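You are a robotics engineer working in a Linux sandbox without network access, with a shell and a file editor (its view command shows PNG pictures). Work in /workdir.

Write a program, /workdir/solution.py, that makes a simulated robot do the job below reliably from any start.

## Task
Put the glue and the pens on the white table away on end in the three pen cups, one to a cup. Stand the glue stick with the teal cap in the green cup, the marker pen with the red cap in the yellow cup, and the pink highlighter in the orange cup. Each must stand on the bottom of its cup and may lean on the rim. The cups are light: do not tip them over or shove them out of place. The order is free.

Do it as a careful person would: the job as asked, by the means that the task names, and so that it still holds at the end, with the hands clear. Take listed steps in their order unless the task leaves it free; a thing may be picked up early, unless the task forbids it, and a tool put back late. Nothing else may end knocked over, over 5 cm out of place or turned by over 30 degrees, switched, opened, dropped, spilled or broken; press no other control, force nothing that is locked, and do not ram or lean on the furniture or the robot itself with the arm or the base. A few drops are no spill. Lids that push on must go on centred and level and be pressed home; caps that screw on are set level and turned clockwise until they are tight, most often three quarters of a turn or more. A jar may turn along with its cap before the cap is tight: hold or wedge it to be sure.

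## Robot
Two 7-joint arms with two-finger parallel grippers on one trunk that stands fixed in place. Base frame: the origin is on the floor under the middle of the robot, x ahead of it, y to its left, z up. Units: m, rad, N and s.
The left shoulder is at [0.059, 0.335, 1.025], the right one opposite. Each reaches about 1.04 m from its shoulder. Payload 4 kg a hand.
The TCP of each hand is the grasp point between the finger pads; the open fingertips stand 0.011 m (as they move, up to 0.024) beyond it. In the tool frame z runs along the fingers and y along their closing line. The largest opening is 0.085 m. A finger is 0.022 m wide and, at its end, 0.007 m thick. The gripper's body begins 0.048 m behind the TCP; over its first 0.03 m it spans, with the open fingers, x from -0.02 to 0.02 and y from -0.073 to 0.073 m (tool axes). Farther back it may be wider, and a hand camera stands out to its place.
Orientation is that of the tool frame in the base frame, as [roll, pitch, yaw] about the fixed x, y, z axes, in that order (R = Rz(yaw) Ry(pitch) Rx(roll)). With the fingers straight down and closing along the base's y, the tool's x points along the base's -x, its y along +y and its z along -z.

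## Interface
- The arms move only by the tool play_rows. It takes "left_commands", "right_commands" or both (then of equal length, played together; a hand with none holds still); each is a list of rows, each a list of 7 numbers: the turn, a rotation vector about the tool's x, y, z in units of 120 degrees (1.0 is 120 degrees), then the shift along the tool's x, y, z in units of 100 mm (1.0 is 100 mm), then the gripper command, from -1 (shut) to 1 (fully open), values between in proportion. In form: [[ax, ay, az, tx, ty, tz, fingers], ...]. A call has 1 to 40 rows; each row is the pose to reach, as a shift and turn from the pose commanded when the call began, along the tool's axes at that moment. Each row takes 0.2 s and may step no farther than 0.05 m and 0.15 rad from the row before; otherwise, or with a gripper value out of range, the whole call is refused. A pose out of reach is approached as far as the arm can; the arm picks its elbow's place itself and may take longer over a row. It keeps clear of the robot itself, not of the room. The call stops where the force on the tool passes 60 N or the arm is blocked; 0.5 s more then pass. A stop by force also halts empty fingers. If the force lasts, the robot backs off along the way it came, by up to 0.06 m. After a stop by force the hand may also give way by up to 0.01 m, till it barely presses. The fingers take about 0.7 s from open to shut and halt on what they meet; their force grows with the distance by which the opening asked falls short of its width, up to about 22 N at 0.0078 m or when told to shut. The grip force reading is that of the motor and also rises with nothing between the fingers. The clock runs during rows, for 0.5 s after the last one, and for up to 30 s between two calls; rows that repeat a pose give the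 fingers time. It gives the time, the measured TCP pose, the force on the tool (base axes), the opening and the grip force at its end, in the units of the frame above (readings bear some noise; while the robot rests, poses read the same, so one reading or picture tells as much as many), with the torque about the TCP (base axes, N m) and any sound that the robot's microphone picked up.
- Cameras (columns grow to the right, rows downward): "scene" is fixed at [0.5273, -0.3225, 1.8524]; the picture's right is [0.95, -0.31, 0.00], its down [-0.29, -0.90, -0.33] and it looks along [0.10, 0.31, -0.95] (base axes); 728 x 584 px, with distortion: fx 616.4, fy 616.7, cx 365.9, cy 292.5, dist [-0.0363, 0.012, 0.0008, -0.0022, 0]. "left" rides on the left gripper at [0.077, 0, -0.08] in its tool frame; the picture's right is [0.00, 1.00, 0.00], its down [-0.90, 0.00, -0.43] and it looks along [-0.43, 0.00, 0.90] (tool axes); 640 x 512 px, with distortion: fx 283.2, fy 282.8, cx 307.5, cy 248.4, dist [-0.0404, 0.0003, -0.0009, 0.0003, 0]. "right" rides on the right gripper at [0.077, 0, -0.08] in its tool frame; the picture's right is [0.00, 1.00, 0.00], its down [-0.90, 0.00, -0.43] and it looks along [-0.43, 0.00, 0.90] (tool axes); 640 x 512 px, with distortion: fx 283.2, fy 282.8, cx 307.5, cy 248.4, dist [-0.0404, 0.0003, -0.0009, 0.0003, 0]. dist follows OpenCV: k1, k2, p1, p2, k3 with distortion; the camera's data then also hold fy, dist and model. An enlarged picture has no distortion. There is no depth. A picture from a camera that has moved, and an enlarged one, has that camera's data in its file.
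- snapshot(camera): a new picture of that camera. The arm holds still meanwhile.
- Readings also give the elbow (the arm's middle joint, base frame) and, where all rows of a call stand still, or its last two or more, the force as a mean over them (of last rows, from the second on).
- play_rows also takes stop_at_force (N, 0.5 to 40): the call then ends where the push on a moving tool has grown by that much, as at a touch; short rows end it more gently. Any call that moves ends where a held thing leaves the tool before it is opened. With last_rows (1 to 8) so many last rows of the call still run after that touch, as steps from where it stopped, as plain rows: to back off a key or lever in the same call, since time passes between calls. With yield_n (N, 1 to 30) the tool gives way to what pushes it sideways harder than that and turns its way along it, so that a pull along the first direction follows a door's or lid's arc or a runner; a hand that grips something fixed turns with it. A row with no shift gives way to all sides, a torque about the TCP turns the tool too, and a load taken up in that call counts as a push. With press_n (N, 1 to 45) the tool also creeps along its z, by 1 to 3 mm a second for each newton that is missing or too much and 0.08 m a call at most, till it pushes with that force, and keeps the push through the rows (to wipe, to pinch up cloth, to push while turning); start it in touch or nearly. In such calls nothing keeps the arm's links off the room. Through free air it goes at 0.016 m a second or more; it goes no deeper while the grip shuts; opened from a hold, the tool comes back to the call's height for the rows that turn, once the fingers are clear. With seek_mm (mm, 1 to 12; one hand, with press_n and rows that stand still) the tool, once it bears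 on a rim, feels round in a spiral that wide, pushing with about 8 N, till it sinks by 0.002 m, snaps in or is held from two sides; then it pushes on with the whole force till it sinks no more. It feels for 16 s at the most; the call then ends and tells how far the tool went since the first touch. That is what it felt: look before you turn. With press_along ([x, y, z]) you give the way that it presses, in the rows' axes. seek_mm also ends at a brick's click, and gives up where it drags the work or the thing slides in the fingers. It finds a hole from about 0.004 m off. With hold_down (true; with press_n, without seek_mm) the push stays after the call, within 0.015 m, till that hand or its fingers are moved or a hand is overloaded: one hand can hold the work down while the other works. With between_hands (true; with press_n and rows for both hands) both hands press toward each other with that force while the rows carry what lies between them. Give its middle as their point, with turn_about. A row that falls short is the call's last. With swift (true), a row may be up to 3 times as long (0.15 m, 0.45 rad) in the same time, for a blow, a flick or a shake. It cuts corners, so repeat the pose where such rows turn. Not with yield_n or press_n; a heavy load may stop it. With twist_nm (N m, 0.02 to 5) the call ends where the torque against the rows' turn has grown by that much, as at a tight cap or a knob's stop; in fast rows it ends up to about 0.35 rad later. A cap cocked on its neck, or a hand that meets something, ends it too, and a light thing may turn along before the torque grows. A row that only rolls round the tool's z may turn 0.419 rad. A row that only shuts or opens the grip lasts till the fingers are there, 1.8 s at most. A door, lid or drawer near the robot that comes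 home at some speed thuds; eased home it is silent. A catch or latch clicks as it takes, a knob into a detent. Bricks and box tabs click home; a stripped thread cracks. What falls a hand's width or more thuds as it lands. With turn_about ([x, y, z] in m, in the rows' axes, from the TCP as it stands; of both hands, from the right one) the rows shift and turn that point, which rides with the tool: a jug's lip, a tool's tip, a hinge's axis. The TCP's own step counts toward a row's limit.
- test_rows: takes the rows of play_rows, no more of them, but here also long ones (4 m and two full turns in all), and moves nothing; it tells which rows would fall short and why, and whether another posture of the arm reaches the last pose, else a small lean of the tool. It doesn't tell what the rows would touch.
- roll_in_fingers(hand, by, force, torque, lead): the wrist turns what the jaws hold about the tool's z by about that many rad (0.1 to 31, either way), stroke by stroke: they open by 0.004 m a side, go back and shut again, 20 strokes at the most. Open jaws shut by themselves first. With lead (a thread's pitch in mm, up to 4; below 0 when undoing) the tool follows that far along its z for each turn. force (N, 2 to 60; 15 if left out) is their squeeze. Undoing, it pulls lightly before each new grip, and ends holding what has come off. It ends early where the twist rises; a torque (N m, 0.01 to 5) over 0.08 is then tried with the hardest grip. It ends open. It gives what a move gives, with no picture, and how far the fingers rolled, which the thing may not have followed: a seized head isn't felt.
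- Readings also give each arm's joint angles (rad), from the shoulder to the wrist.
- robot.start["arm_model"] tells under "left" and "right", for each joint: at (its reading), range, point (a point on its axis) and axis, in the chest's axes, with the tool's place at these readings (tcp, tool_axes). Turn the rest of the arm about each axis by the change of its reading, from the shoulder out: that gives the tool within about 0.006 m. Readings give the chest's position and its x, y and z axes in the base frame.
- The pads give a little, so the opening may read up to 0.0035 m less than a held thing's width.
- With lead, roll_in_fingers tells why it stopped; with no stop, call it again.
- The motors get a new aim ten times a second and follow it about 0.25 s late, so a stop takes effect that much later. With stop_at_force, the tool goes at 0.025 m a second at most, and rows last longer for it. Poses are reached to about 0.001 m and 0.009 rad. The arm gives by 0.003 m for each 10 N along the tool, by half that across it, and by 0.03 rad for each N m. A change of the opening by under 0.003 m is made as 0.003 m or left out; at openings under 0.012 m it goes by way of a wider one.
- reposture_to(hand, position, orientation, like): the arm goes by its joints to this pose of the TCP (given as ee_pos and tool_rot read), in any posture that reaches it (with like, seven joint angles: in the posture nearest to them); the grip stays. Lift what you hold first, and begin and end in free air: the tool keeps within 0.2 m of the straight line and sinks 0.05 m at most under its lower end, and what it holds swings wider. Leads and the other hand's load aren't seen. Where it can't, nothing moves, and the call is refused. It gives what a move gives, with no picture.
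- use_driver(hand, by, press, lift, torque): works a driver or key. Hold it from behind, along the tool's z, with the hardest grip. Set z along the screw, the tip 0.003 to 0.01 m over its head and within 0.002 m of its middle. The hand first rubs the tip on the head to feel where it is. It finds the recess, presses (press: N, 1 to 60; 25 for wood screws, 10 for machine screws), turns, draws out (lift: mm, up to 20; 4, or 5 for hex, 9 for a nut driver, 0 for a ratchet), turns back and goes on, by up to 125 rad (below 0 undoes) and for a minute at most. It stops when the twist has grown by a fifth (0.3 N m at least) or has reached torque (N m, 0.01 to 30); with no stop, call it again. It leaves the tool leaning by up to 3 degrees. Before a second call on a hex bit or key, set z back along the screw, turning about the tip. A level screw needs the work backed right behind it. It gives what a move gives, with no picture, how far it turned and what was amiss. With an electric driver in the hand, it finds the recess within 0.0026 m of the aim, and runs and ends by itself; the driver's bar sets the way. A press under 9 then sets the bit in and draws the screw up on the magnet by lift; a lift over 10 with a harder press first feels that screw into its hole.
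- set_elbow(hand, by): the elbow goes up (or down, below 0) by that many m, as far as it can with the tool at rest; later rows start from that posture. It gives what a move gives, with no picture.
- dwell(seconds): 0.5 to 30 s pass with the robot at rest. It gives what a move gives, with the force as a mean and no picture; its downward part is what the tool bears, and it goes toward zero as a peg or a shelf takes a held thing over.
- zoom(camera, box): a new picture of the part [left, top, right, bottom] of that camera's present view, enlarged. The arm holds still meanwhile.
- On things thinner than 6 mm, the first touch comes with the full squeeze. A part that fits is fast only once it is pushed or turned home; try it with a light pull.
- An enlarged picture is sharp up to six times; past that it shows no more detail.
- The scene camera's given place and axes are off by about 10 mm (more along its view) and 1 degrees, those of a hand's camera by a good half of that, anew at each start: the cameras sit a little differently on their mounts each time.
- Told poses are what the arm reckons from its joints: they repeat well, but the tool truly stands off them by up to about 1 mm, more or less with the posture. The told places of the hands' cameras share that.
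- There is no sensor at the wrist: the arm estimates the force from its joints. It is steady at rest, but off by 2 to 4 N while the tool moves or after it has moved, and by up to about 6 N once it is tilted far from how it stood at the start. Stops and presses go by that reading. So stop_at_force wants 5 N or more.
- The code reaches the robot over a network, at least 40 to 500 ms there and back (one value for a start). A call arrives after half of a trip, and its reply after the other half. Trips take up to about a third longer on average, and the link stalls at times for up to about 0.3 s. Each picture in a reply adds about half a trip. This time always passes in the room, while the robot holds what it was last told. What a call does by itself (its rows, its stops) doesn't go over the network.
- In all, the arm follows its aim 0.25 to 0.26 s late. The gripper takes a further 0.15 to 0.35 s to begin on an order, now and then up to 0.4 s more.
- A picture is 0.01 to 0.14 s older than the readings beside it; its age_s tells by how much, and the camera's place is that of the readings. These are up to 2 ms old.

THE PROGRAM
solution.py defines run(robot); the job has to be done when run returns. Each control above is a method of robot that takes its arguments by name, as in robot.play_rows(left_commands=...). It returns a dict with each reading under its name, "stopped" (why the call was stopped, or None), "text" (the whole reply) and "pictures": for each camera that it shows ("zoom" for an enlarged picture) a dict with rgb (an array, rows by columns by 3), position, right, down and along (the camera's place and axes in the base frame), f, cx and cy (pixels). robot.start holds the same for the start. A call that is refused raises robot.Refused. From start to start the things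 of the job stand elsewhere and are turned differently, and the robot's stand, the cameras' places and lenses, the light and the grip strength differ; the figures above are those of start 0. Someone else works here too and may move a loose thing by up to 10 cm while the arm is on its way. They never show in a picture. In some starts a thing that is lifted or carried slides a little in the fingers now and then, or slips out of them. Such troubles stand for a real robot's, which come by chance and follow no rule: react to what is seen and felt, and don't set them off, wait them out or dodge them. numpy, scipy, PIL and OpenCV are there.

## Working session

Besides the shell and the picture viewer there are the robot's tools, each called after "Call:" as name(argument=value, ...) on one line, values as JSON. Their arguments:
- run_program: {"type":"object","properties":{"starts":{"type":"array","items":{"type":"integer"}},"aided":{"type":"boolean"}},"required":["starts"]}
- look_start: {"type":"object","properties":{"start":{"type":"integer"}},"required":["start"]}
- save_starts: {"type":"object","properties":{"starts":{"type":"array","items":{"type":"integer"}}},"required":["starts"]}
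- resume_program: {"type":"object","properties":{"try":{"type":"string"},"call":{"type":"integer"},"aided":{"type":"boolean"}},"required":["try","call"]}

Start 0 reads:
time_s: 0.0
left_ee_pos: [0.4263, 0.1717, 1.0795]
left_tool_rot: [3.141, 0.0, 3.14]
left_force: [0.0, 0.0, 0.0]
left_moment: [0.0, 0.0, 0.0]
left_gripper_width: 0.0853
left_grip_force: 0.0
left_joint angles: [-0.253, 0.33, -0.916, 1.489, 0.26, 1.452, 2.475]
left_elbow: [0.1849, 0.3702, 1.4249]
right_ee_pos: [0.3505, -0.1367, 1.1807]
right_tool_rot: [3.141, 0.0, 3.142]
right_force: [0.0, 0.0, 0.0]
right_moment: [0.0, 0.0, 0.0]
right_gripper_width: 0.0853
right_grip_force: 0.1
right_joint angles: [0.604, 0.089, 0.023, 1.333, -0.002, 1.717, 2.56]
right_elbow: [0.094, -0.3131, 1.4441]
chest position: [-0.0, -0.0001, 1.0251]
chest axes: [[1.0, 0.0, 0.0], [0.0, 1.0, 0.0], [0.0, 0.0, 1.0]]
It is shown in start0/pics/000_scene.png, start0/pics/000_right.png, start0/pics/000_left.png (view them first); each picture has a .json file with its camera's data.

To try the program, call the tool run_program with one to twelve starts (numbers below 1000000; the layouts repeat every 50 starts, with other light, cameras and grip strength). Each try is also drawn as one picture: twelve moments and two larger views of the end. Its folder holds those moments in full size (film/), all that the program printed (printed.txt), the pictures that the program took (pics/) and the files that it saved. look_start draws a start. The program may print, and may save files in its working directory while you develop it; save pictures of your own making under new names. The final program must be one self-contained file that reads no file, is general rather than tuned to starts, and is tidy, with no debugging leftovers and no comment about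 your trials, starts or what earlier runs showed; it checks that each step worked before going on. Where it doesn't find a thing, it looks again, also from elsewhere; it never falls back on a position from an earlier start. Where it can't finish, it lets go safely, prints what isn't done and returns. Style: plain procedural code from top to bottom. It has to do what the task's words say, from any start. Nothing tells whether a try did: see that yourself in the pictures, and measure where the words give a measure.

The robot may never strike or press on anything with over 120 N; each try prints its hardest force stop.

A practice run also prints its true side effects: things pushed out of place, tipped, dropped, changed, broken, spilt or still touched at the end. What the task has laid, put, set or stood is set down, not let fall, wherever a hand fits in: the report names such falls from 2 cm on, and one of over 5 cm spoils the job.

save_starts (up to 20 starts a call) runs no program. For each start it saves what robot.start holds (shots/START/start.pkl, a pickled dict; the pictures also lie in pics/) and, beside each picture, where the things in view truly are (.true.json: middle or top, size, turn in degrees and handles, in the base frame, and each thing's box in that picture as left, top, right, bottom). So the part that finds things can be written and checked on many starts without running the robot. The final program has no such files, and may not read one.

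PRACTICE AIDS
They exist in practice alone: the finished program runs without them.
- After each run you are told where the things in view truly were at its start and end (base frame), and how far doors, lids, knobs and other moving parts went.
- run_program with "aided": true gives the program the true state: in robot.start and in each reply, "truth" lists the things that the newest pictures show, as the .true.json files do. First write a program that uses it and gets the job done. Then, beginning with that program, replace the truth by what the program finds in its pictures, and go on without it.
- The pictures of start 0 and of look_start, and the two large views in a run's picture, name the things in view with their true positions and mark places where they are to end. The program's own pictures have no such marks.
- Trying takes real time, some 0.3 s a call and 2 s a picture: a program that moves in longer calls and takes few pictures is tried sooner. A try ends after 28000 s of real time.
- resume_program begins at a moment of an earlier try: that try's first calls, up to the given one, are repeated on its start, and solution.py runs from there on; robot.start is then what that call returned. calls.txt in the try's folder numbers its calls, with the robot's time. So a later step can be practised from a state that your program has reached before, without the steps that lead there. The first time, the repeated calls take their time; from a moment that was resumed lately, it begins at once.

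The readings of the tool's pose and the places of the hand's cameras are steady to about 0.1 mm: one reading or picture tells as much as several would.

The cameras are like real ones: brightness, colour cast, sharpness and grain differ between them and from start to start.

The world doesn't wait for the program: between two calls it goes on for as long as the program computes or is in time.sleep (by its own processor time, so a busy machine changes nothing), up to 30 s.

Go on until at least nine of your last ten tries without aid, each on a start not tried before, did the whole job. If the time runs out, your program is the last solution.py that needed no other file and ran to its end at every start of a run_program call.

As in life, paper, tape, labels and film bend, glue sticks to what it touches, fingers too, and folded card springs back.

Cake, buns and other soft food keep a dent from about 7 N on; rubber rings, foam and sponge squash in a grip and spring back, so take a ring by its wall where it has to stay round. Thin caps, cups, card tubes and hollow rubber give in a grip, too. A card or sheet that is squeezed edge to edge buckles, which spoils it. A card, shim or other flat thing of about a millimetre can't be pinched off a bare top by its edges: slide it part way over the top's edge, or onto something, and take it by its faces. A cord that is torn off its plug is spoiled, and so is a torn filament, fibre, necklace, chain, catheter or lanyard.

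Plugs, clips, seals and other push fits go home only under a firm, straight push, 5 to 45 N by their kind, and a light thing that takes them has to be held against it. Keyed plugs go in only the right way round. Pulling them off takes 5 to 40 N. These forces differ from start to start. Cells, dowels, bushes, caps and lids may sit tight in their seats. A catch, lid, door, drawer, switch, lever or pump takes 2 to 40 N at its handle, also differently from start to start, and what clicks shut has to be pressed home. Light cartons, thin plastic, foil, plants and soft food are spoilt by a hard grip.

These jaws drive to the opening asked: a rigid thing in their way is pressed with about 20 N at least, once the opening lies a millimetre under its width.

```bash
cd /workdir; ls -laR . | head -50; cat start0/pics/*.json; nproc; free -g; python3 -c "import cv2, numpy, scipy; print(cv2.__version__, numpy.__version__, scipy.__version__)"; pip list 2>/dev/null
```

```text
.:
total 16
drwxr-xr-x  4 agent agent 4096 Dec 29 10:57 .
drwxr-xr-x 22 root  root  4096 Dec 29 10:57 ..
drwxr-xr-x  2 agent agent 4096 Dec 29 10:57 pics
drwxr-xr-x  3 agent agent 4096 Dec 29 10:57 start0

./pics:
total 8
drwxr-xr-x 2 agent agent 4096 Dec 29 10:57 .
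drwxr-xr-x 4 agent agent 4096 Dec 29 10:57 ..

./start0:
total 12
drwxr-xr-x 3 agent agent 4096 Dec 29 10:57 .
drwxr-xr-x 4 agent agent 4096 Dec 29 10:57 ..
drwxr-xr-x 2 agent agent 4096 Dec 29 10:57 pics

./start0/pics:
total 1376
drwxr-xr-x 2 agent agent   4096 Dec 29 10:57 .
drwxr-xr-x 3 agent agent   4096 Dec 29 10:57 ..
-rw-r--r-- 1 agent agent    276 Jan  1  1970 000_left.json
-rw-r--r-- 1 agent agent 435049 Jan  1  1970 000_left.png
-rw-r--r-- 1 agent agent    268 Jan  1  1970 000_right.json
-rw-r--r-- 1 agent agent 434062 Jan  1  1970 000_right.png
-rw-r--r-- 1 agent agent    277 Jan  1  1970 000_scene.json
-rw-r--r-- 1 agent agent 515061 Jan  1  1970 000_scene.png
{"position": [0.3495, 0.1721, 1.1602], "right": [0.0031, 1.0, -0.0004], "down": [0.9021, -0.0027, 0.4315], "along": [0.4315, -0.0016, -0.9021], "f": 283.2, "cx": 307.5, "cy": 248.4, "fy": 282.8, "dist": [-0.0404, 0.0003, -0.0009, 0.0003, 0], "model": "radial", "age_s": 0.102}{"position": [0.2736, -0.137, 1.26], "right": [0.0017, 1.0, 0.001], "down": [0.902, -0.002, 0.4318], "along": [0.4318, 0.0002, -0.902], "f": 283.2, "cx": 307.5, "cy": 248.4, "fy": 282.8, "dist": [-0.0404, 0.0003, -0.0009, 0.0003, 0], "model": "radial", "age_s": 0.102}{"position": [0.5273, -0.3225, 1.8524], "right": [0.9512, -0.3084, 0.0], "down": [-0.2916, -0.8992, -0.3262], "along": [0.1006, 0.3103, -0.9453], "f": 616.4, "cx": 365.9, "cy": 292.5, "fy": 616.7, "dist": [-0.0363, 0.012, 0.0008, -0.0022, 0], "model": "radial", "age_s": 0.121}2
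               total        used        free      shared  buff/cache   available
Mem:               3           0           3           0           0           3
Swap:              0           0           0
4.12.0 2.3.5 1.16.1
```

View /workdir/start0/pics/000_scene.png

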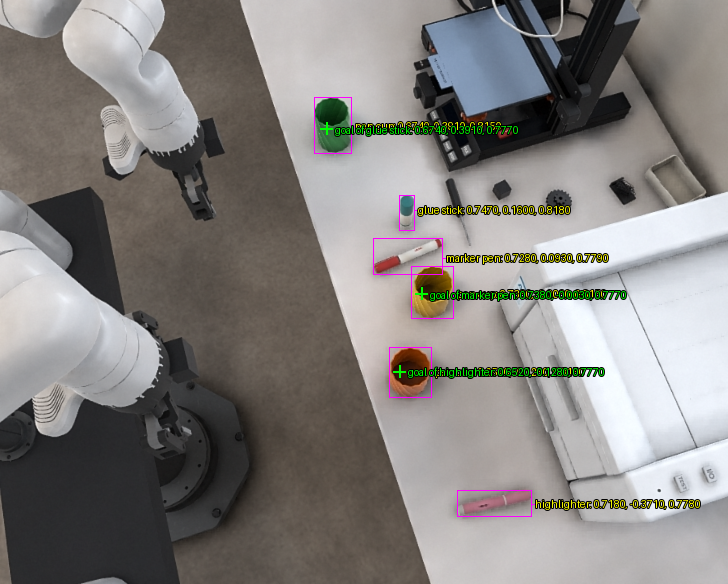

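View /workdir/start0/pics/000_right.png

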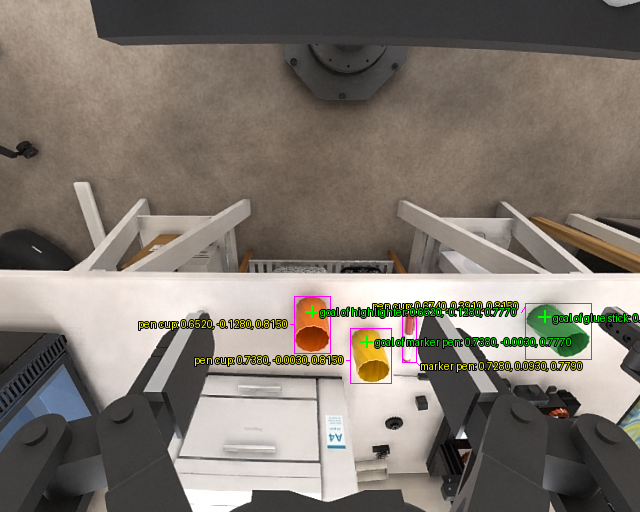

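View /workdir/start0/pics/000_left.png

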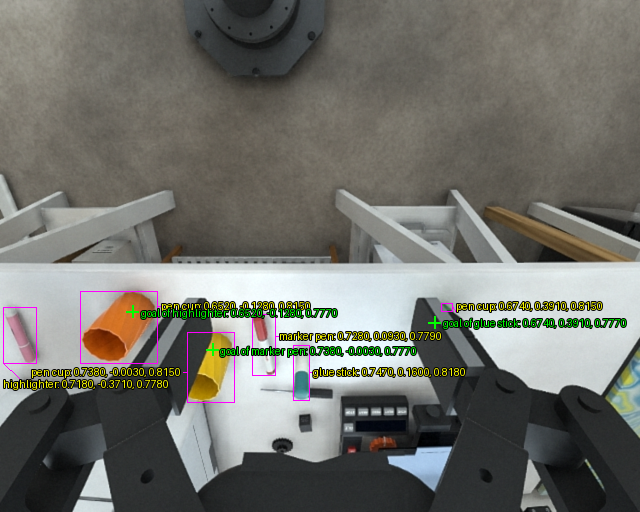

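Call:
save_starts(starts=[0,1,2,3,4,5,6,7,8,9,10,11,12,13,14,15,16,17,18,19])

```text
shots/0: start.pkl, pics/000_scene.true.json, pics/000_right.true.json, pics/000_left.true.json
shots/1: start.pkl, pics/000_scene.true.json, pics/000_right.true.json, pics/000_left.true.json
shots/2: start.pkl, pics/000_scene.true.json, pics/000_right.true.json, pics/000_left.true.json
shots/3: start.pkl, pics/000_scene.true.json, pics/000_right.true.json, pics/000_left.true.json
shots/4: start.pkl, pics/000_scene.true.json, pics/000_right.true.json, pics/000_left.true.json
shots/5: start.pkl, pics/000_scene.true.json, pics/000_right.true.json, pics/000_left.true.json
shots/6: start.pkl, pics/000_scene.true.json, pics/000_right.true.json, pics/000_left.true.json
shots/7: start.pkl, pics/000_scene.true.json, pics/000_right.true.json, pics/000_left.true.json
shots/8: start.pkl, pics/000_scene.true.json, pics/000_right.true.json, pics/000_left.true.json
shots/9: start.pkl, pics/000_scene.true.json, pics/000_right.true.json, pics/000_left.true.json
shots/10: start.pkl, pics/000_scene.true.json, pics/000_right.true.json, pics/000_left.true.json
shots/11: start.pkl, pics/000_scene.true.json, pics/000_right.true.json, pics/000_left.true.json
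shots/12: start.pkl, pics/000_scene.true.json, pics/000_right.true.json, pics/000_left.true.json
shots/13: start.pkl, pics/000_scene.true.json, pics/000_right.true.json, pics/000_left.true.json
shots/14: start.pkl, pics/000_scene.true.json, pics/000_right.true.json, pics/000_left.true.json
shots/15: start.pkl, pics/000_scene.true.json, pics/000_right.true.json, pics/000_left.true.json
shots/16: start.pkl, pics/000_scene.true.json, pics/000_right.true.json, pics/000_left.true.json
shots/17: start.pkl, pics/000_scene.true.json, pics/000_right.true.json, pics/000_left.true.json
shots/18: start.pkl, pics/000_scene.true.json, pics/000_right.true.json, pics/000_left.true.json
shots/19: start.pkl, pics/000_scene.true.json, pics/000_right.true.json, pics/000_left.true.json
```

```bash
cd /workdir; ls -R shots/0; cat shots/0/pics/000_scene.true.json; echo; python3 -c "
import pickle, numpy as np
s=pickle.load(open('shots/0/start.pkl','rb'))
for k,v in s.items():
    if k=='pictures':
        for c,p in v.items():
            print(c,{a:(b if a!='rgb' else b.shape) for a,b in p.items()})
    else: print(k,':',v)
"
```

```text
shots/0:
pics
start.pkl

shots/0/pics:
000_left.json
000_left.png
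000_left.true.json
000_right.json
000_right.png
000_right.true.json
000_scene.json
000_scene.png
000_scene.true.json
{"time_s": 0.0, "things": [{"name": "glue stick", "centre": [0.747, 0.16, 0.818], "size": [0.025, 0.024, 0.097], "yaw": 164.0, "tilt": 0, "foot_top_z": [0.77, 0.867], "box": [399, 195, 414, 230]}, {"name": "pen cup", "centre": [0.674, 0.391, 0.815], "size": [0.066, 0.066, 0.09], "yaw": -52.0, "tilt": 0, "foot_top_z": [0.77, 0.86], "box": [314, 97, 351, 153]}, {"name": "marker pen", "centre": [0.728, 0.093, 0.779], "size": [0.135, 0.02, 0.018], "yaw": -174.0, "tilt": 0, "foot_top_z": [0.77, 0.788], "box": [373, 238, 442, 274]}, {"name": "pen cup", "centre": [0.738, -0.003, 0.815], "size": [0.066, 0.066, 0.09], "yaw": 126.0, "tilt": 0, "foot_top_z": [0.77, 0.86], "box": [411, 266, 453, 318]}, {"name": "highlighter", "centre": [0.718, -0.371, 0.778], "size": [0.122, 0.017, 0.017], "yaw": -6.0, "tilt": 0, "foot_top_z": [0.77, 0.787], "box": [457, 490, 531, 516]}, {"name": "pen cup", "centre": [0.652, -0.128, 0.815], "size": [0.066, 0.066, 0.09], "yaw": 72.0, "tilt": 0, "foot_top_z": [0.77, 0.86], "box": [389, 347, 431, 397]}]}
stopped : None
text : time_s: 0.0
left_ee_pos: [0.4263, 0.1717, 1.0795]
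left_tool_rot: [3.141, 0.0, 3.14]
left_force: [0.0, 0.0, 0.0]
left_moment: [0.0, 0.0, 0.0]
left_gripper_width: 0.0853
left_grip_force: 0.0
left_joint angles: [-0.253, 0.33, -0.916, 1.489, 0.26, 1.452, 2.475]
left_elbow: [0.1849, 0.3702, 1.4249]
right_ee_pos: [0.3505, -0.1367, 1.1807]
right_tool_rot: [3.141, 0.0, 3.142]
right_force: [0.0, 0.0, 0.0]
right_moment: [0.0, 0.0, 0.0]
right_gripper_width: 0.0853
right_grip_force: 0.1
right_joint angles: [0.604, 0.089, 0.023, 1.333, -0.002, 1.717, 2.56]
right_elbow: [0.094, -0.3131, 1.4441]
chest position: [-0.0, -0.0001, 1.0251]
chest axes: [[1.0, 0.0, 0.0], [0.0, 1.0, 0.0], [0.0, 0.0, 1.0]]
time_s : 0.0
left_ee_pos : [0.4263, 0.1717, 1.0795]
left_tool_rot : [3.141, 0.0, 3.14]
left_force : [0.0, 0.0, 0.0]
left_moment : [0.0, 0.0, 0.0]
left_gripper_width : 0.0853
left_grip_force : 0.0
left_joint angles : [-0.253, 0.33, -0.916, 1.489, 0.26, 1.452, 2.475]
left_elbow : [0.1849, 0.3702, 1.4249]
right_ee_pos : [0.3505, -0.1367, 1.1807]
right_tool_rot : [3.141, 0.0, 3.142]
right_force : [0.0, 0.0, 0.0]
right_moment : [0.0, 0.0, 0.0]
right_gripper_width : 0.0853
right_grip_force : 0.1
right_joint angles : [0.604, 0.089, 0.023, 1.333, -0.002, 1.717, 2.56]
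right_elbow : [0.094, -0.3131, 1.4441]
chest position : [-0.0, -0.0001, 1.0251]
chest axes : [[1.0, 0.0, 0.0], [0.0, 1.0, 0.0], [0.0, 0.0, 1.0]]
scene {'position': array([ 0.5273, -0.3225,  1.8524]), 'right': array([ 0.9512, -0.3084,  0.    ]), 'down': array([-0.2916, -0.8992, -0.3262]), 'along': array([ 0.1006,  0.3103, -0.9453]), 'f': 616.4, 'cx': 365.9, 'cy': 292.5, 'fy': 616.7, 'dist': array([-0.0363,  0.012 ,  0.0008, -0.0022,  0.    ]), 'model': 'radial', 'age_s': 0.121, 'rgb': (584, 728, 3)}
right {'position': array([ 0.2736, -0.137 ,  1.26  ]), 'right': array([0.0017, 1.    , 0.001 ]), 'down': array([ 0.902 , -0.002 ,  0.4318]), 'along': array([ 4.318e-01,  2.000e-04, -9.020e-01]), 'f': 283.2, 'cx': 307.5, 'cy': 248.4, 'fy': 282.8, 'dist': array([-0.0404,  0.0003, -0.0009,  0.0003,  0.    ]), 'model': 'radial', 'age_s': 0.102, 'rgb': (512, 640, 3)}
left {'position': array([0.3495, 0.1721, 1.1602]), 'right': array([ 3.1e-03,  1.0e+00, -4.0e-04]), 'down': array([ 0.9021, -0.0027,  0.4315]), 'along': array([ 0.4315, -0.0016, -0.9021]), 'f': 283.2, 'cx': 307.5, 'cy': 248.4, 'fy': 282.8, 'dist': array([-0.0404,  0.0003, -0.0009,  0.0003,  0.    ]), 'model': 'radial', 'age_s': 0.102, 'rgb': (512, 640, 3)}
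arm_model : {'left': {'at': [-0.25272, 0.32934, -0.9156, 1.48824, 0.26093, 1.45159, 2.4754], 'range': [[-3.05433, 3.05433], [-2.19911, 2.19911], [-3.05433, 3.05433], [0.03491, 2.53073], [-3.05433, 3.05433], [-2.04204, 2.04204], [-3.05433, 3.05433]], 'point': [[0.06, 0.33, -0.1284], [0.0587, 0.3352, 0.0], [0.123, 0.3584, 0.1991], [0.1852, 0.3705, 0.3998], [0.344, 0.2374, 0.3767], [0.4265, 0.1721, 0.3642], [0.4264, 0.1719, 0.1967]], 'axis': [[0.0, 0.0, -1.0], [-0.2501, 0.9682, 0.0], [0.3132, 0.0809, 0.9462], [0.5741, 0.7776, -0.2565], [0.7797, -0.6148, -0.1184], [0.6191, 0.7853, -0.0004], [0.0001, -0.0006, -1.0]], 'slides': [False, False, False, False, False, False, False], 'tcp': [0.4265, 0.1718, 0.0547], 'tool_axes': [[-1.0, 0.0014, -0.0001], [0.0014, 1.0, -0.0006], [0.0001, -0.0006, -1.0]]}, 'right': {'at': [0.60319, 0.08919, 0.02321, 1.33378, -0.00227, 1.71775, 2.5611], 'range': [[-3.05433, 3.05433], [-2.19911, 2.19911], [-3.05433, 3.05433], [0.03491, 2.53073], [-3.05433, 3.05433], [-2.04204, 2.04204], [-3.05433, 3.05433]], 'point': [[0.06, -0.33, -0.1284], [0.0631, -0.3344, 0.0], [0.0821, -0.329, 0.2095], [0.094, -0.3131, 0.4191], [0.2629, -0.1947, 0.4498], [0.3505, -0.1371, 0.4654], [0.3505, -0.1369, 0.2979]], 'axis': [[0.0, 0.0, 1.0], [-0.5673, 0.8235, 0.0], [-0.0734, -0.0505, -0.996], [-0.5481, 0.8364, -0.0021], [-0.8271, -0.5423, -0.1473], [-0.5483, 0.8363, 0.0002], [-0.0007, -0.0006, 1.0]], 'slides': [False, False, False, False, False, False, False], 'tcp': [0.3506, -0.1368, 0.1559], 'tool_axes': [[-1.0, 0.0001, -0.0007], [0.0001, 1.0, 0.0006], [0.0007, 0.0006, -1.0]]}}
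```

```bash
cd /workdir; mkdir -p dev; cat > dev/summ.py <<'E'
import pickle, json, numpy as np, glob, cv2, sys
ims=[]
for s in range(20):
    st=pickle.load(open(f'shots/{s}/start.pkl','rb'))
    print('---',s, 'L',st['left_ee_pos'],st['left_tool_rot'],'R',st['right_ee_pos'],st['right_tool_rot'], 'chest',st['chest position'])
    p=st['pictures']['scene']; print('  cam',p['position'],p['along'],p['right'],p['f'],p['rgb'].shape)
    t=json.load(open(f'shots/{s}/pics/000_scene.true.json'))
    for th in t['things']: print('   ',th['name'],th['centre'],th['size'],th['yaw'],th['tilt'],th['foot_top_z'])
    ims.append(p['rgb'][:,:,::-1])
for k in range(5):
    g=ims[4*k:4*k+4]
    cv2.imwrite(f'dev/m{k}.png',np.vstack([np.hstack(g[:2]),np.hstack(g[2:])]))
E
python3 dev/summ.py
```

```text
--- 0 L [0.4263, 0.1717, 1.0795] [3.141, 0.0, 3.14] R [0.3505, -0.1367, 1.1807] [3.141, 0.0, 3.142] chest [-0.0, -0.0001, 1.0251]
  cam [ 0.5273 -0.3225  1.8524] [ 0.1006  0.3103 -0.9453] [ 0.9512 -0.3084  0.    ] 616.4 (584, 728, 3)
    glue stick [0.747, 0.16, 0.818] [0.025, 0.024, 0.097] 164.0 0 [0.77, 0.867]
    pen cup [0.674, 0.391, 0.815] [0.066, 0.066, 0.09] -52.0 0 [0.77, 0.86]
    marker pen [0.728, 0.093, 0.779] [0.135, 0.02, 0.018] -174.0 0 [0.77, 0.788]
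    pen cup [0.738, -0.003, 0.815] [0.066, 0.066, 0.09] 126.0 0 [0.77, 0.86]
    highlighter [0.718, -0.371, 0.778] [0.122, 0.017, 0.017] -6.0 0 [0.77, 0.787]
    pen cup [0.652, -0.128, 0.815] [0.066, 0.066, 0.09] 72.0 0 [0.77, 0.86]
--- 1 L [0.431, 0.1614, 1.0744] [-3.14, 0.0, 3.141] R [0.3402, -0.1608, 1.1714] [-3.141, 0.0, 3.141] chest [-0.0001, 0.0002, 1.0248]
  cam [0.4562 0.1885 1.9097] [ 0.2031 -0.2401 -0.9493] [-0.7635 -0.6458  0.    ] 587.5 (584, 728, 3)
    glue stick [0.729, -0.039, 0.818] [0.025, 0.024, 0.097] -4.0 0 [0.77, 0.867]
    pen cup [0.75, 0.425, 0.815] [0.066, 0.066, 0.09] -6.0 0 [0.77, 0.86]
    marker pen [0.804, -0.084, 0.779] [0.135, 0.02, 0.018] 1.0 0 [0.77, 0.788]
    pen cup [0.824, 0.124, 0.815] [0.066, 0.066, 0.09] -2.0 0 [0.77, 0.86]
    highlighter [0.684, -0.425, 0.778] [0.122, 0.017, 0.017] 146.0 0 [0.77, 0.787]
    pen cup [0.766, -0.312, 0.815] [0.066, 0.066, 0.09] -16.0 0 [0.77, 0.86]
--- 2 L [0.3505, 0.1357, 1.1788] [3.14, 0.0, 3.136] R [0.4126, -0.2023, 1.0971] [3.14, 0.0, 3.14] chest [0.0001, -0.0, 1.0248]
  cam [ 0.626  -0.0379  1.9091] [-0.0079  0.1453 -0.9893] [0.9985 0.0543 0.    ] 508.2 (584, 728, 3)
    glue stick [0.737, -0.019, 0.818] [0.025, 0.024, 0.097] 1.0 0 [0.77, 0.867]
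    pen cup [0.739, 0.442, 0.815] [0.066, 0.066, 0.09] 177.0 0 [0.77, 0.86]
    marker pen [0.706, 0.081, 0.779] [0.135, 0.02, 0.018] 164.0 0 [0.77, 0.788]
    pen cup [0.817, -0.006, 0.815] [0.066, 0.066, 0.09] 57.0 0 [0.77, 0.86]
    highlighter [0.769, -0.282, 0.778] [0.122, 0.017, 0.017] -54.0 0 [0.77, 0.787]
    pen cup [0.77, -0.18, 0.815] [0.066, 0.066, 0.09] -90.0 0 [0.77, 0.86]
--- 3 L [0.3127, 0.569, 1.143] [3.14, 0.0, -3.141] R [0.4115, -0.2056, 1.0895] [3.142, 0.004, -3.14] chest [-0.0, -0.0001, 1.0248]
  cam [ 0.14   -0.0886  2.3298] [ 0.3341  0.1474 -0.9309] [ 0.4036 -0.9149  0.    ] 655.7 (584, 728, 3)
    glue stick [0.803, 0.321, 0.818] [0.025, 0.024, 0.097] -71.0 0 [0.77, 0.867]
    pen cup [0.713, 0.241, 0.815] [0.066, 0.066, 0.09] -164.0 0 [0.77, 0.86]
    marker pen [0.681, -0.073, 0.779] [0.135, 0.02, 0.018] 68.0 0 [0.77, 0.788]
    pen cup [0.83, -0.018, 0.815] [0.066, 0.066, 0.09] 71.0 0 [0.77, 0.86]
    highlighter [0.718, -0.512, 0.778] [0.122, 0.017, 0.017] 166.0 0 [0.77, 0.787]
    pen cup [0.782, -0.325, 0.815] [0.066, 0.066, 0.09] -163.0 0 [0.77, 0.86]
--- 4 L [0.4096, 0.209, 1.1579] [-3.14, 0.0, -3.14] R [0.4368, -0.1435, 1.1423] [-3.141, 0.0, -3.142] chest [-0.0001, -0.0, 1.0248]
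  cam [0.8667 0.0287 1.9078] [-0.2738  0.0143 -0.9617] [0.052  0.9986 0.    ] 642.6 (584, 728, 3)
    glue stick [0.718, 0.18, 0.818] [0.025, 0.024, 0.097] 90.0 0 [0.77, 0.867]
    pen cup [0.745, 0.45, 0.815] [0.066, 0.066, 0.09] 87.0 0 [0.77, 0.86]
    marker pen [0.745, -0.105, 0.779] [0.135, 0.02, 0.018] -91.0 0 [0.77, 0.788]
    pen cup [0.815, -0.025, 0.815] [0.066, 0.066, 0.09] -123.0 0 [0.77, 0.86]
    highlighter [0.723, -0.38, 0.778] [0.122, 0.017, 0.017] -115.0 0 [0.77, 0.787]
    pen cup [0.762, -0.262, 0.815] [0.066, 0.066, 0.09] -180.0 0 [0.77, 0.86]
--- 5 L [0.4836, 0.2476, 1.0789] [3.141, 0.002, 3.14] R [0.3661, -0.0874, 1.135] [3.14, 0.0, 3.14] chest [-0.0, 0.0, 1.0248]
  cam [ 0.5748 -0.1575  1.775 ] [ 0.0251  0.29   -0.9567] [ 0.9963 -0.0861  0.    ] 621.2 (584, 728, 3)
    glue stick [0.806, 0.262, 0.818] [0.025, 0.024, 0.097] -14.0 0 [0.77, 0.867]
    pen cup [0.699, 0.445, 0.815] [0.066, 0.066, 0.09] 107.0 0 [0.77, 0.86]
    marker pen [0.618, 0.036, 0.779] [0.135, 0.02, 0.018] -103.0 0 [0.77, 0.788]
    pen cup [0.764, -0.014, 0.815] [0.066, 0.066, 0.09] 74.0 0 [0.77, 0.86]
    highlighter [0.629, -0.157, 0.778] [0.122, 0.017, 0.017] 124.0 0 [0.77, 0.787]
    pen cup [0.725, -0.141, 0.815] [0.066, 0.066, 0.09] 69.0 0 [0.77, 0.86]
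--- 6 L [0.4192, 0.1904, 1.1165] [3.142, 0.0, -3.14] R [0.3558, -0.1224, 1.1624] [3.14, 0.002, -3.14] chest [-0.0, 0.0, 1.0247]
  cam [ 0.4082 -0.101   1.9396] [ 0.3034  0.0695 -0.9503] [ 0.2233 -0.9747  0.    ] 727.3 (584, 728, 3)
    glue stick [0.857, 0.211, 0.818] [0.025, 0.024, 0.097] -169.0 0 [0.77, 0.867]
    pen cup [0.756, 0.379, 0.815] [0.066, 0.066, 0.09] -73.0 0 [0.77, 0.86]
    marker pen [0.705, 0.017, 0.779] [0.135, 0.02, 0.018] -126.0 0 [0.77, 0.788]
    pen cup [0.833, 0.126, 0.815] [0.066, 0.066, 0.09] -75.0 0 [0.77, 0.86]
    highlighter [0.8, -0.441, 0.778] [0.122, 0.017, 0.017] 18.0 0 [0.77, 0.787]
    pen cup [0.765, -0.243, 0.815] [0.066, 0.066, 0.09] -35.0 0 [0.77, 0.86]
--- 7 L [0.4166, 0.195, 1.1315] [-3.141, 0.002, -3.141] R [0.44, -0.1341, 1.1362] [-3.141, 0.004, 3.142] chest [0.0, -0.0001, 1.0247]
  cam [ 0.7618 -0.3891  1.8843] [-0.1248  0.2835 -0.9508] [0.9153 0.4028 0.    ] 497.2 (584, 728, 3)
    glue stick [0.709, 0.32, 0.818] [0.025, 0.024, 0.097] 52.0 0 [0.77, 0.867]
    pen cup [0.722, 0.411, 0.815] [0.066, 0.066, 0.09] 156.0 0 [0.77, 0.86]
    marker pen [0.659, -0.025, 0.779] [0.135, 0.02, 0.018] 110.0 0 [0.77, 0.788]
    pen cup [0.794, -0.008, 0.815] [0.066, 0.066, 0.09] 50.0 0 [0.77, 0.86]
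    highlighter [0.788, -0.436, 0.778] [0.122, 0.017, 0.017] -99.0 0 [0.77, 0.787]
    pen cup [0.753, -0.279, 0.815] [0.066, 0.066, 0.09] 67.0 0 [0.77, 0.86]
--- 8 L [0.3076, 0.5759, 1.1427] [3.141, 0.0, 3.141] R [0.4276, -0.1693, 1.0709] [-3.141, 0.0, 3.141] chest [-0.0001, -0.0, 1.0247]
  cam [ 0.5754 -0.2692  2.0153] [ 0.1203  0.1976 -0.9729] [ 0.8542 -0.5199  0.    ] 612.3 (584, 728, 3)
    glue stick [0.823, 0.288, 0.818] [0.025, 0.024, 0.097] -133.0 0 [0.77, 0.867]
    pen cup [0.691, 0.423, 0.815] [0.066, 0.066, 0.09] 69.0 0 [0.77, 0.86]
    marker pen [0.826, -0.109, 0.779] [0.135, 0.02, 0.018] 48.0 0 [0.77, 0.788]
    pen cup [0.78, 0.039, 0.815] [0.066, 0.066, 0.09] -24.0 0 [0.77, 0.86]
    highlighter [0.788, -0.458, 0.778] [0.122, 0.017, 0.017] 95.0 0 [0.77, 0.787]
    pen cup [0.759, -0.347, 0.815] [0.066, 0.066, 0.09] 6.0 0 [0.77, 0.86]
--- 9 L [0.4139, 0.202, 1.0993] [-3.141, 0.002, -3.14] R [0.4246, -0.1751, 1.0974] [3.14, 0.002, 3.14] chest [-0.0001, -0.0, 1.0247]
  cam [0.9493 0.1009 1.9151] [-0.3171  0.0166 -0.9482] [0.0522 0.9986 0.    ] 643.2 (584, 728, 3)
    glue stick [0.707, 0.079, 0.818] [0.025, 0.024, 0.097] 172.0 0 [0.77, 0.867]
    pen cup [0.796, 0.528, 0.815] [0.066, 0.066, 0.09] -154.0 0 [0.77, 0.86]
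    marker pen [0.681, 0.007, 0.779] [0.135, 0.02, 0.018] 158.0 0 [0.77, 0.788]
    pen cup [0.82, -0.01, 0.815] [0.066, 0.066, 0.09] 3.0 0 [0.77, 0.86]
    highlighter [0.814, -0.293, 0.778] [0.122, 0.017, 0.017] -55.0 0 [0.77, 0.787]
    pen cup [0.672, -0.218, 0.815] [0.066, 0.066, 0.09] -148.0 0 [0.77, 0.86]
--- 10 L [0.2695, 0.6033, 1.1266] [3.138, 0.0, 3.135] R [0.4525, -0.081, 1.1021] [-3.141, 0.0, -3.141] chest [-0.0, -0.0002, 1.0248]
  cam [ 0.5228 -0.0626  1.9555] [ 0.1034  0.1521 -0.9829] [ 0.8269 -0.5624  0.    ] 582.7 (584, 728, 3)
    glue stick [0.736, 0.429, 0.818] [0.025, 0.024, 0.097] -114.0 0 [0.77, 0.867]
    pen cup [0.73, 0.343, 0.815] [0.066, 0.066, 0.09] -17.0 0 [0.77, 0.86]
    marker pen [0.652, 0.031, 0.779] [0.135, 0.02, 0.018] 52.0 0 [0.77, 0.788]
    pen cup [0.784, -0.029, 0.815] [0.066, 0.066, 0.09] -65.0 0 [0.77, 0.86]
    highlighter [0.709, -0.27, 0.778] [0.122, 0.017, 0.017] -136.0 0 [0.77, 0.787]
    pen cup [0.687, -0.154, 0.815] [0.066, 0.066, 0.09] -164.0 0 [0.77, 0.86]
--- 11 L [0.4229, 0.1791, 1.1286] [3.141, -0.003, 3.14] R [0.4321, -0.1565, 1.1326] [3.141, 0.0, -3.141] chest [-0.0001, -0.0, 1.0248]
  cam [ 0.3308 -0.1081  1.9508] [ 0.3874  0.1156 -0.9146] [ 0.286  -0.9582  0.    ] 633.4 (584, 728, 3)
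    glue stick [0.782, 0.146, 0.818] [0.025, 0.024, 0.097] -3.0 0 [0.77, 0.867]
    pen cup [0.733, 0.51, 0.815] [0.066, 0.066, 0.09] -69.0 0 [0.77, 0.86]
    marker pen [0.751, -0.03, 0.779] [0.135, 0.02, 0.018] 122.0 0 [0.77, 0.788]
    pen cup [0.882, 0.005, 0.815] [0.066, 0.066, 0.09] -88.0 0 [0.77, 0.86]
    highlighter [0.837, -0.446, 0.778] [0.122, 0.017, 0.017] -74.0 0 [0.77, 0.787]
    pen cup [0.831, -0.199, 0.815] [0.066, 0.066, 0.09] 108.0 0 [0.77, 0.86]
--- 12 L [0.42, 0.1876, 1.097] [3.142, 0.002, -3.141] R [0.418, -0.1914, 1.111] [3.141, 0.002, 3.14] chest [-0.0001, -0.0001, 1.0248]
  cam [ 0.6423 -0.1183  1.9191] [-0.0102  0.0123 -0.9999] [-2.000e-04 -9.999e-01 -1.230e-02] 569.3 (584, 728, 3)
    glue stick [0.641, 0.173, 0.818] [0.025, 0.024, 0.097] 81.0 0 [0.77, 0.867]
    pen cup [0.7, 0.368, 0.815] [0.066, 0.066, 0.09] -106.0 0 [0.77, 0.86]
    marker pen [0.674, -0.016, 0.779] [0.135, 0.02, 0.018] -79.0 0 [0.77, 0.788]
    pen cup [0.821, 0.022, 0.815] [0.066, 0.066, 0.09] 3.0 0 [0.77, 0.86]
    highlighter [0.834, -0.337, 0.778] [0.122, 0.017, 0.017] 115.0 0 [0.77, 0.787]
    pen cup [0.68, -0.31, 0.815] [0.066, 0.066, 0.09] 109.0 0 [0.77, 0.86]
--- 13 L [0.4299, 0.3325, 1.1065] [3.141, 0.0, 3.14] R [0.3662, -0.0883, 1.137] [3.142, 0.001, -3.14] chest [0.0002, 0.0, 1.0248]
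  cam [ 0.4311 -0.1409  1.8612] [ 0.1499  0.1679 -0.9743] [ 0.746 -0.666  0.   ] 524.1 (584, 728, 3)
    glue stick [0.607, 0.45, 0.818] [0.025, 0.024, 0.097] 64.0 0 [0.77, 0.867]
    pen cup [0.72, 0.491, 0.815] [0.066, 0.066, 0.09] 87.0 0 [0.77, 0.86]
    marker pen [0.661, 0.022, 0.779] [0.135, 0.02, 0.018] -19.0 0 [0.77, 0.788]
    pen cup [0.742, -0.093, 0.815] [0.066, 0.066, 0.09] 122.0 0 [0.77, 0.86]
    highlighter [0.651, -0.218, 0.778] [0.122, 0.017, 0.017] 27.0 0 [0.77, 0.787]
    pen cup [0.71, -0.306, 0.815] [0.066, 0.066, 0.09] -85.0 0 [0.77, 0.86]
--- 14 L [0.4208, 0.1855, 1.1247] [3.14, 0.004, 3.14] R [0.419, -0.1891, 1.1416] [-3.142, 0.0, -3.141] chest [0.0001, 0.0001, 1.0248]
  cam [ 0.6652 -0.1868  1.9385] [-0.0468  0.1287 -0.9906] [0.9397 0.3419 0.    ] 474.0 (584, 728, 3)
    glue stick [0.659, 0.327, 0.818] [0.025, 0.024, 0.097] 47.0 0 [0.77, 0.867]
    pen cup [0.711, 0.514, 0.815] [0.066, 0.066, 0.09] -135.0 0 [0.77, 0.86]
    marker pen [0.672, 0.018, 0.779] [0.135, 0.02, 0.018] 77.0 0 [0.77, 0.788]
    pen cup [0.797, -0.072, 0.815] [0.066, 0.066, 0.09] 13.0 0 [0.77, 0.86]
    highlighter [0.656, -0.388, 0.778] [0.122, 0.017, 0.017] -66.0 0 [0.77, 0.787]
    pen cup [0.773, -0.398, 0.815] [0.066, 0.066, 0.09] -28.0 0 [0.77, 0.86]
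--- 15 L [0.4284, 0.1673, 1.1365] [3.141, 0.0, 3.141] R [0.3991, -0.2281, 1.1416] [3.14, 0.0, -3.142] chest [-0.0001, 0.0, 1.0247]
  cam [ 0.3615 -0.3937  2.1368] [ 0.2281  0.2807 -0.9323] [ 0.7761 -0.6306  0.    ] 748.9 (584, 728, 3)
    glue stick [0.807, 0.056, 0.818] [0.025, 0.024, 0.097] -81.0 0 [0.77, 0.867]
    pen cup [0.76, 0.273, 0.815] [0.066, 0.066, 0.09] 15.0 0 [0.77, 0.86]
    marker pen [0.725, -0.069, 0.779] [0.135, 0.02, 0.018] 70.0 0 [0.77, 0.788]
    pen cup [0.843, -0.086, 0.815] [0.066, 0.066, 0.09] 47.0 0 [0.77, 0.86]
    highlighter [0.763, -0.38, 0.778] [0.122, 0.017, 0.017] -25.0 0 [0.77, 0.787]
    pen cup [0.784, -0.22, 0.815] [0.066, 0.066, 0.09] 26.0 0 [0.77, 0.86]
--- 16 L [0.2932, 0.5847, 1.1119] [-3.142, 0.0, 3.142] R [0.4488, -0.1001, 1.1265] [3.14, 0.002, 3.142] chest [-0.0, -0.0001, 1.0248]
  cam [ 0.6974 -0.1847  1.9775] [-0.0563  0.2736 -0.9602] [0.9795 0.2016 0.    ] 424.5 (584, 728, 3)
    glue stick [0.747, 0.381, 0.818] [0.025, 0.024, 0.097] 100.0 0 [0.77, 0.867]
    pen cup [0.826, 0.332, 0.815] [0.066, 0.066, 0.09] 46.0 0 [0.77, 0.86]
    marker pen [0.755, 0.046, 0.779] [0.135, 0.02, 0.018] 57.0 0 [0.77, 0.788]
    pen cup [0.844, -0.083, 0.815] [0.066, 0.066, 0.09] -27.0 0 [0.77, 0.86]
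    highlighter [0.87, -0.334, 0.778] [0.122, 0.017, 0.017] -89.0 0 [0.77, 0.787]
    pen cup [0.789, -0.192, 0.815] [0.066, 0.066, 0.09] 54.0 0 [0.77, 0.86]
--- 17 L [0.3161, 0.5661, 1.1414] [3.142, -0.002, -3.142] R [0.4275, -0.17, 1.0933] [-3.142, 0.0, 3.14] chest [0.0001, 0.0, 1.0247]
  cam [ 3.0790e-01 -1.8000e-03  1.9692e+00] [ 0.3611 -0.0119 -0.9325] [-0.033  -0.9995  0.    ] 748.9 (584, 728, 3)
    glue stick [0.839, 0.264, 0.818] [0.025, 0.024, 0.097] -89.0 0 [0.77, 0.867]
    pen cup [0.72, 0.127, 0.815] [0.066, 0.066, 0.09] 161.0 0 [0.77, 0.86]
    marker pen [0.713, -0.087, 0.779] [0.135, 0.02, 0.018] 102.0 0 [0.77, 0.788]
    pen cup [0.809, -0.086, 0.815] [0.066, 0.066, 0.09] 29.0 0 [0.77, 0.86]
    highlighter [0.82, -0.353, 0.778] [0.122, 0.017, 0.017] 54.0 0 [0.77, 0.787]
    pen cup [0.666, -0.228, 0.815] [0.066, 0.066, 0.09] 39.0 0 [0.77, 0.86]
--- 18 L [0.2558, 0.6161, 1.1057] [3.142, 0.0, 3.14] R [0.3742, -0.0397, 1.1221] [-3.141, 0.0, 3.142] chest [0.0001, 0.0001, 1.0248]
  cam [0.3906 0.0127 2.0064] [ 0.2296  0.0692 -0.9708] [ 0.2886 -0.9575  0.    ] 691.1 (584, 728, 3)
    glue stick [0.814, 0.357, 0.818] [0.025, 0.024, 0.097] -20.0 0 [0.77, 0.867]
    pen cup [0.684, 0.554, 0.815] [0.066, 0.066, 0.09] 17.0 0 [0.77, 0.86]
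    marker pen [0.706, 0.062, 0.779] [0.135, 0.02, 0.018] -94.0 0 [0.77, 0.788]
    pen cup [0.714, 0.199, 0.815] [0.066, 0.066, 0.09] -76.0 0 [0.77, 0.86]
    highlighter [0.801, -0.31, 0.778] [0.122, 0.017, 0.017] 58.0 0 [0.77, 0.787]
    pen cup [0.676, -0.128, 0.815] [0.066, 0.066, 0.09] -113.0 0 [0.77, 0.86]
--- 19 L [0.3505, 0.1368, 1.1751] [3.142, 0.0, -3.14] R [0.4334, -0.1524, 1.1205] [3.142, 0.0, -3.14] chest [0.0003, -0.0002, 1.0249]
  cam [0.2938 0.1145 1.8184] [ 0.4451 -0.0706 -0.8927] [-0.1567 -0.9876  0.    ] 745.0 (584, 728, 3)
    glue stick [0.825, 0.121, 0.818] [0.025, 0.024, 0.097] -65.0 0 [0.77, 0.867]
    pen cup [0.769, 0.392, 0.815] [0.066, 0.066, 0.09] -75.0 0 [0.77, 0.86]
    marker pen [0.703, -0.013, 0.779] [0.135, 0.02, 0.018] -66.0 0 [0.77, 0.788]
    pen cup [0.801, -0.044, 0.815] [0.066, 0.066, 0.09] 134.0 0 [0.77, 0.86]
    highlighter [0.685, -0.199, 0.778] [0.122, 0.017, 0.017] -102.0 0 [0.77, 0.787]
    pen cup [0.782, -0.266, 0.815] [0.066, 0.066, 0.09] -144.0 0 [0.77, 0.86]
```

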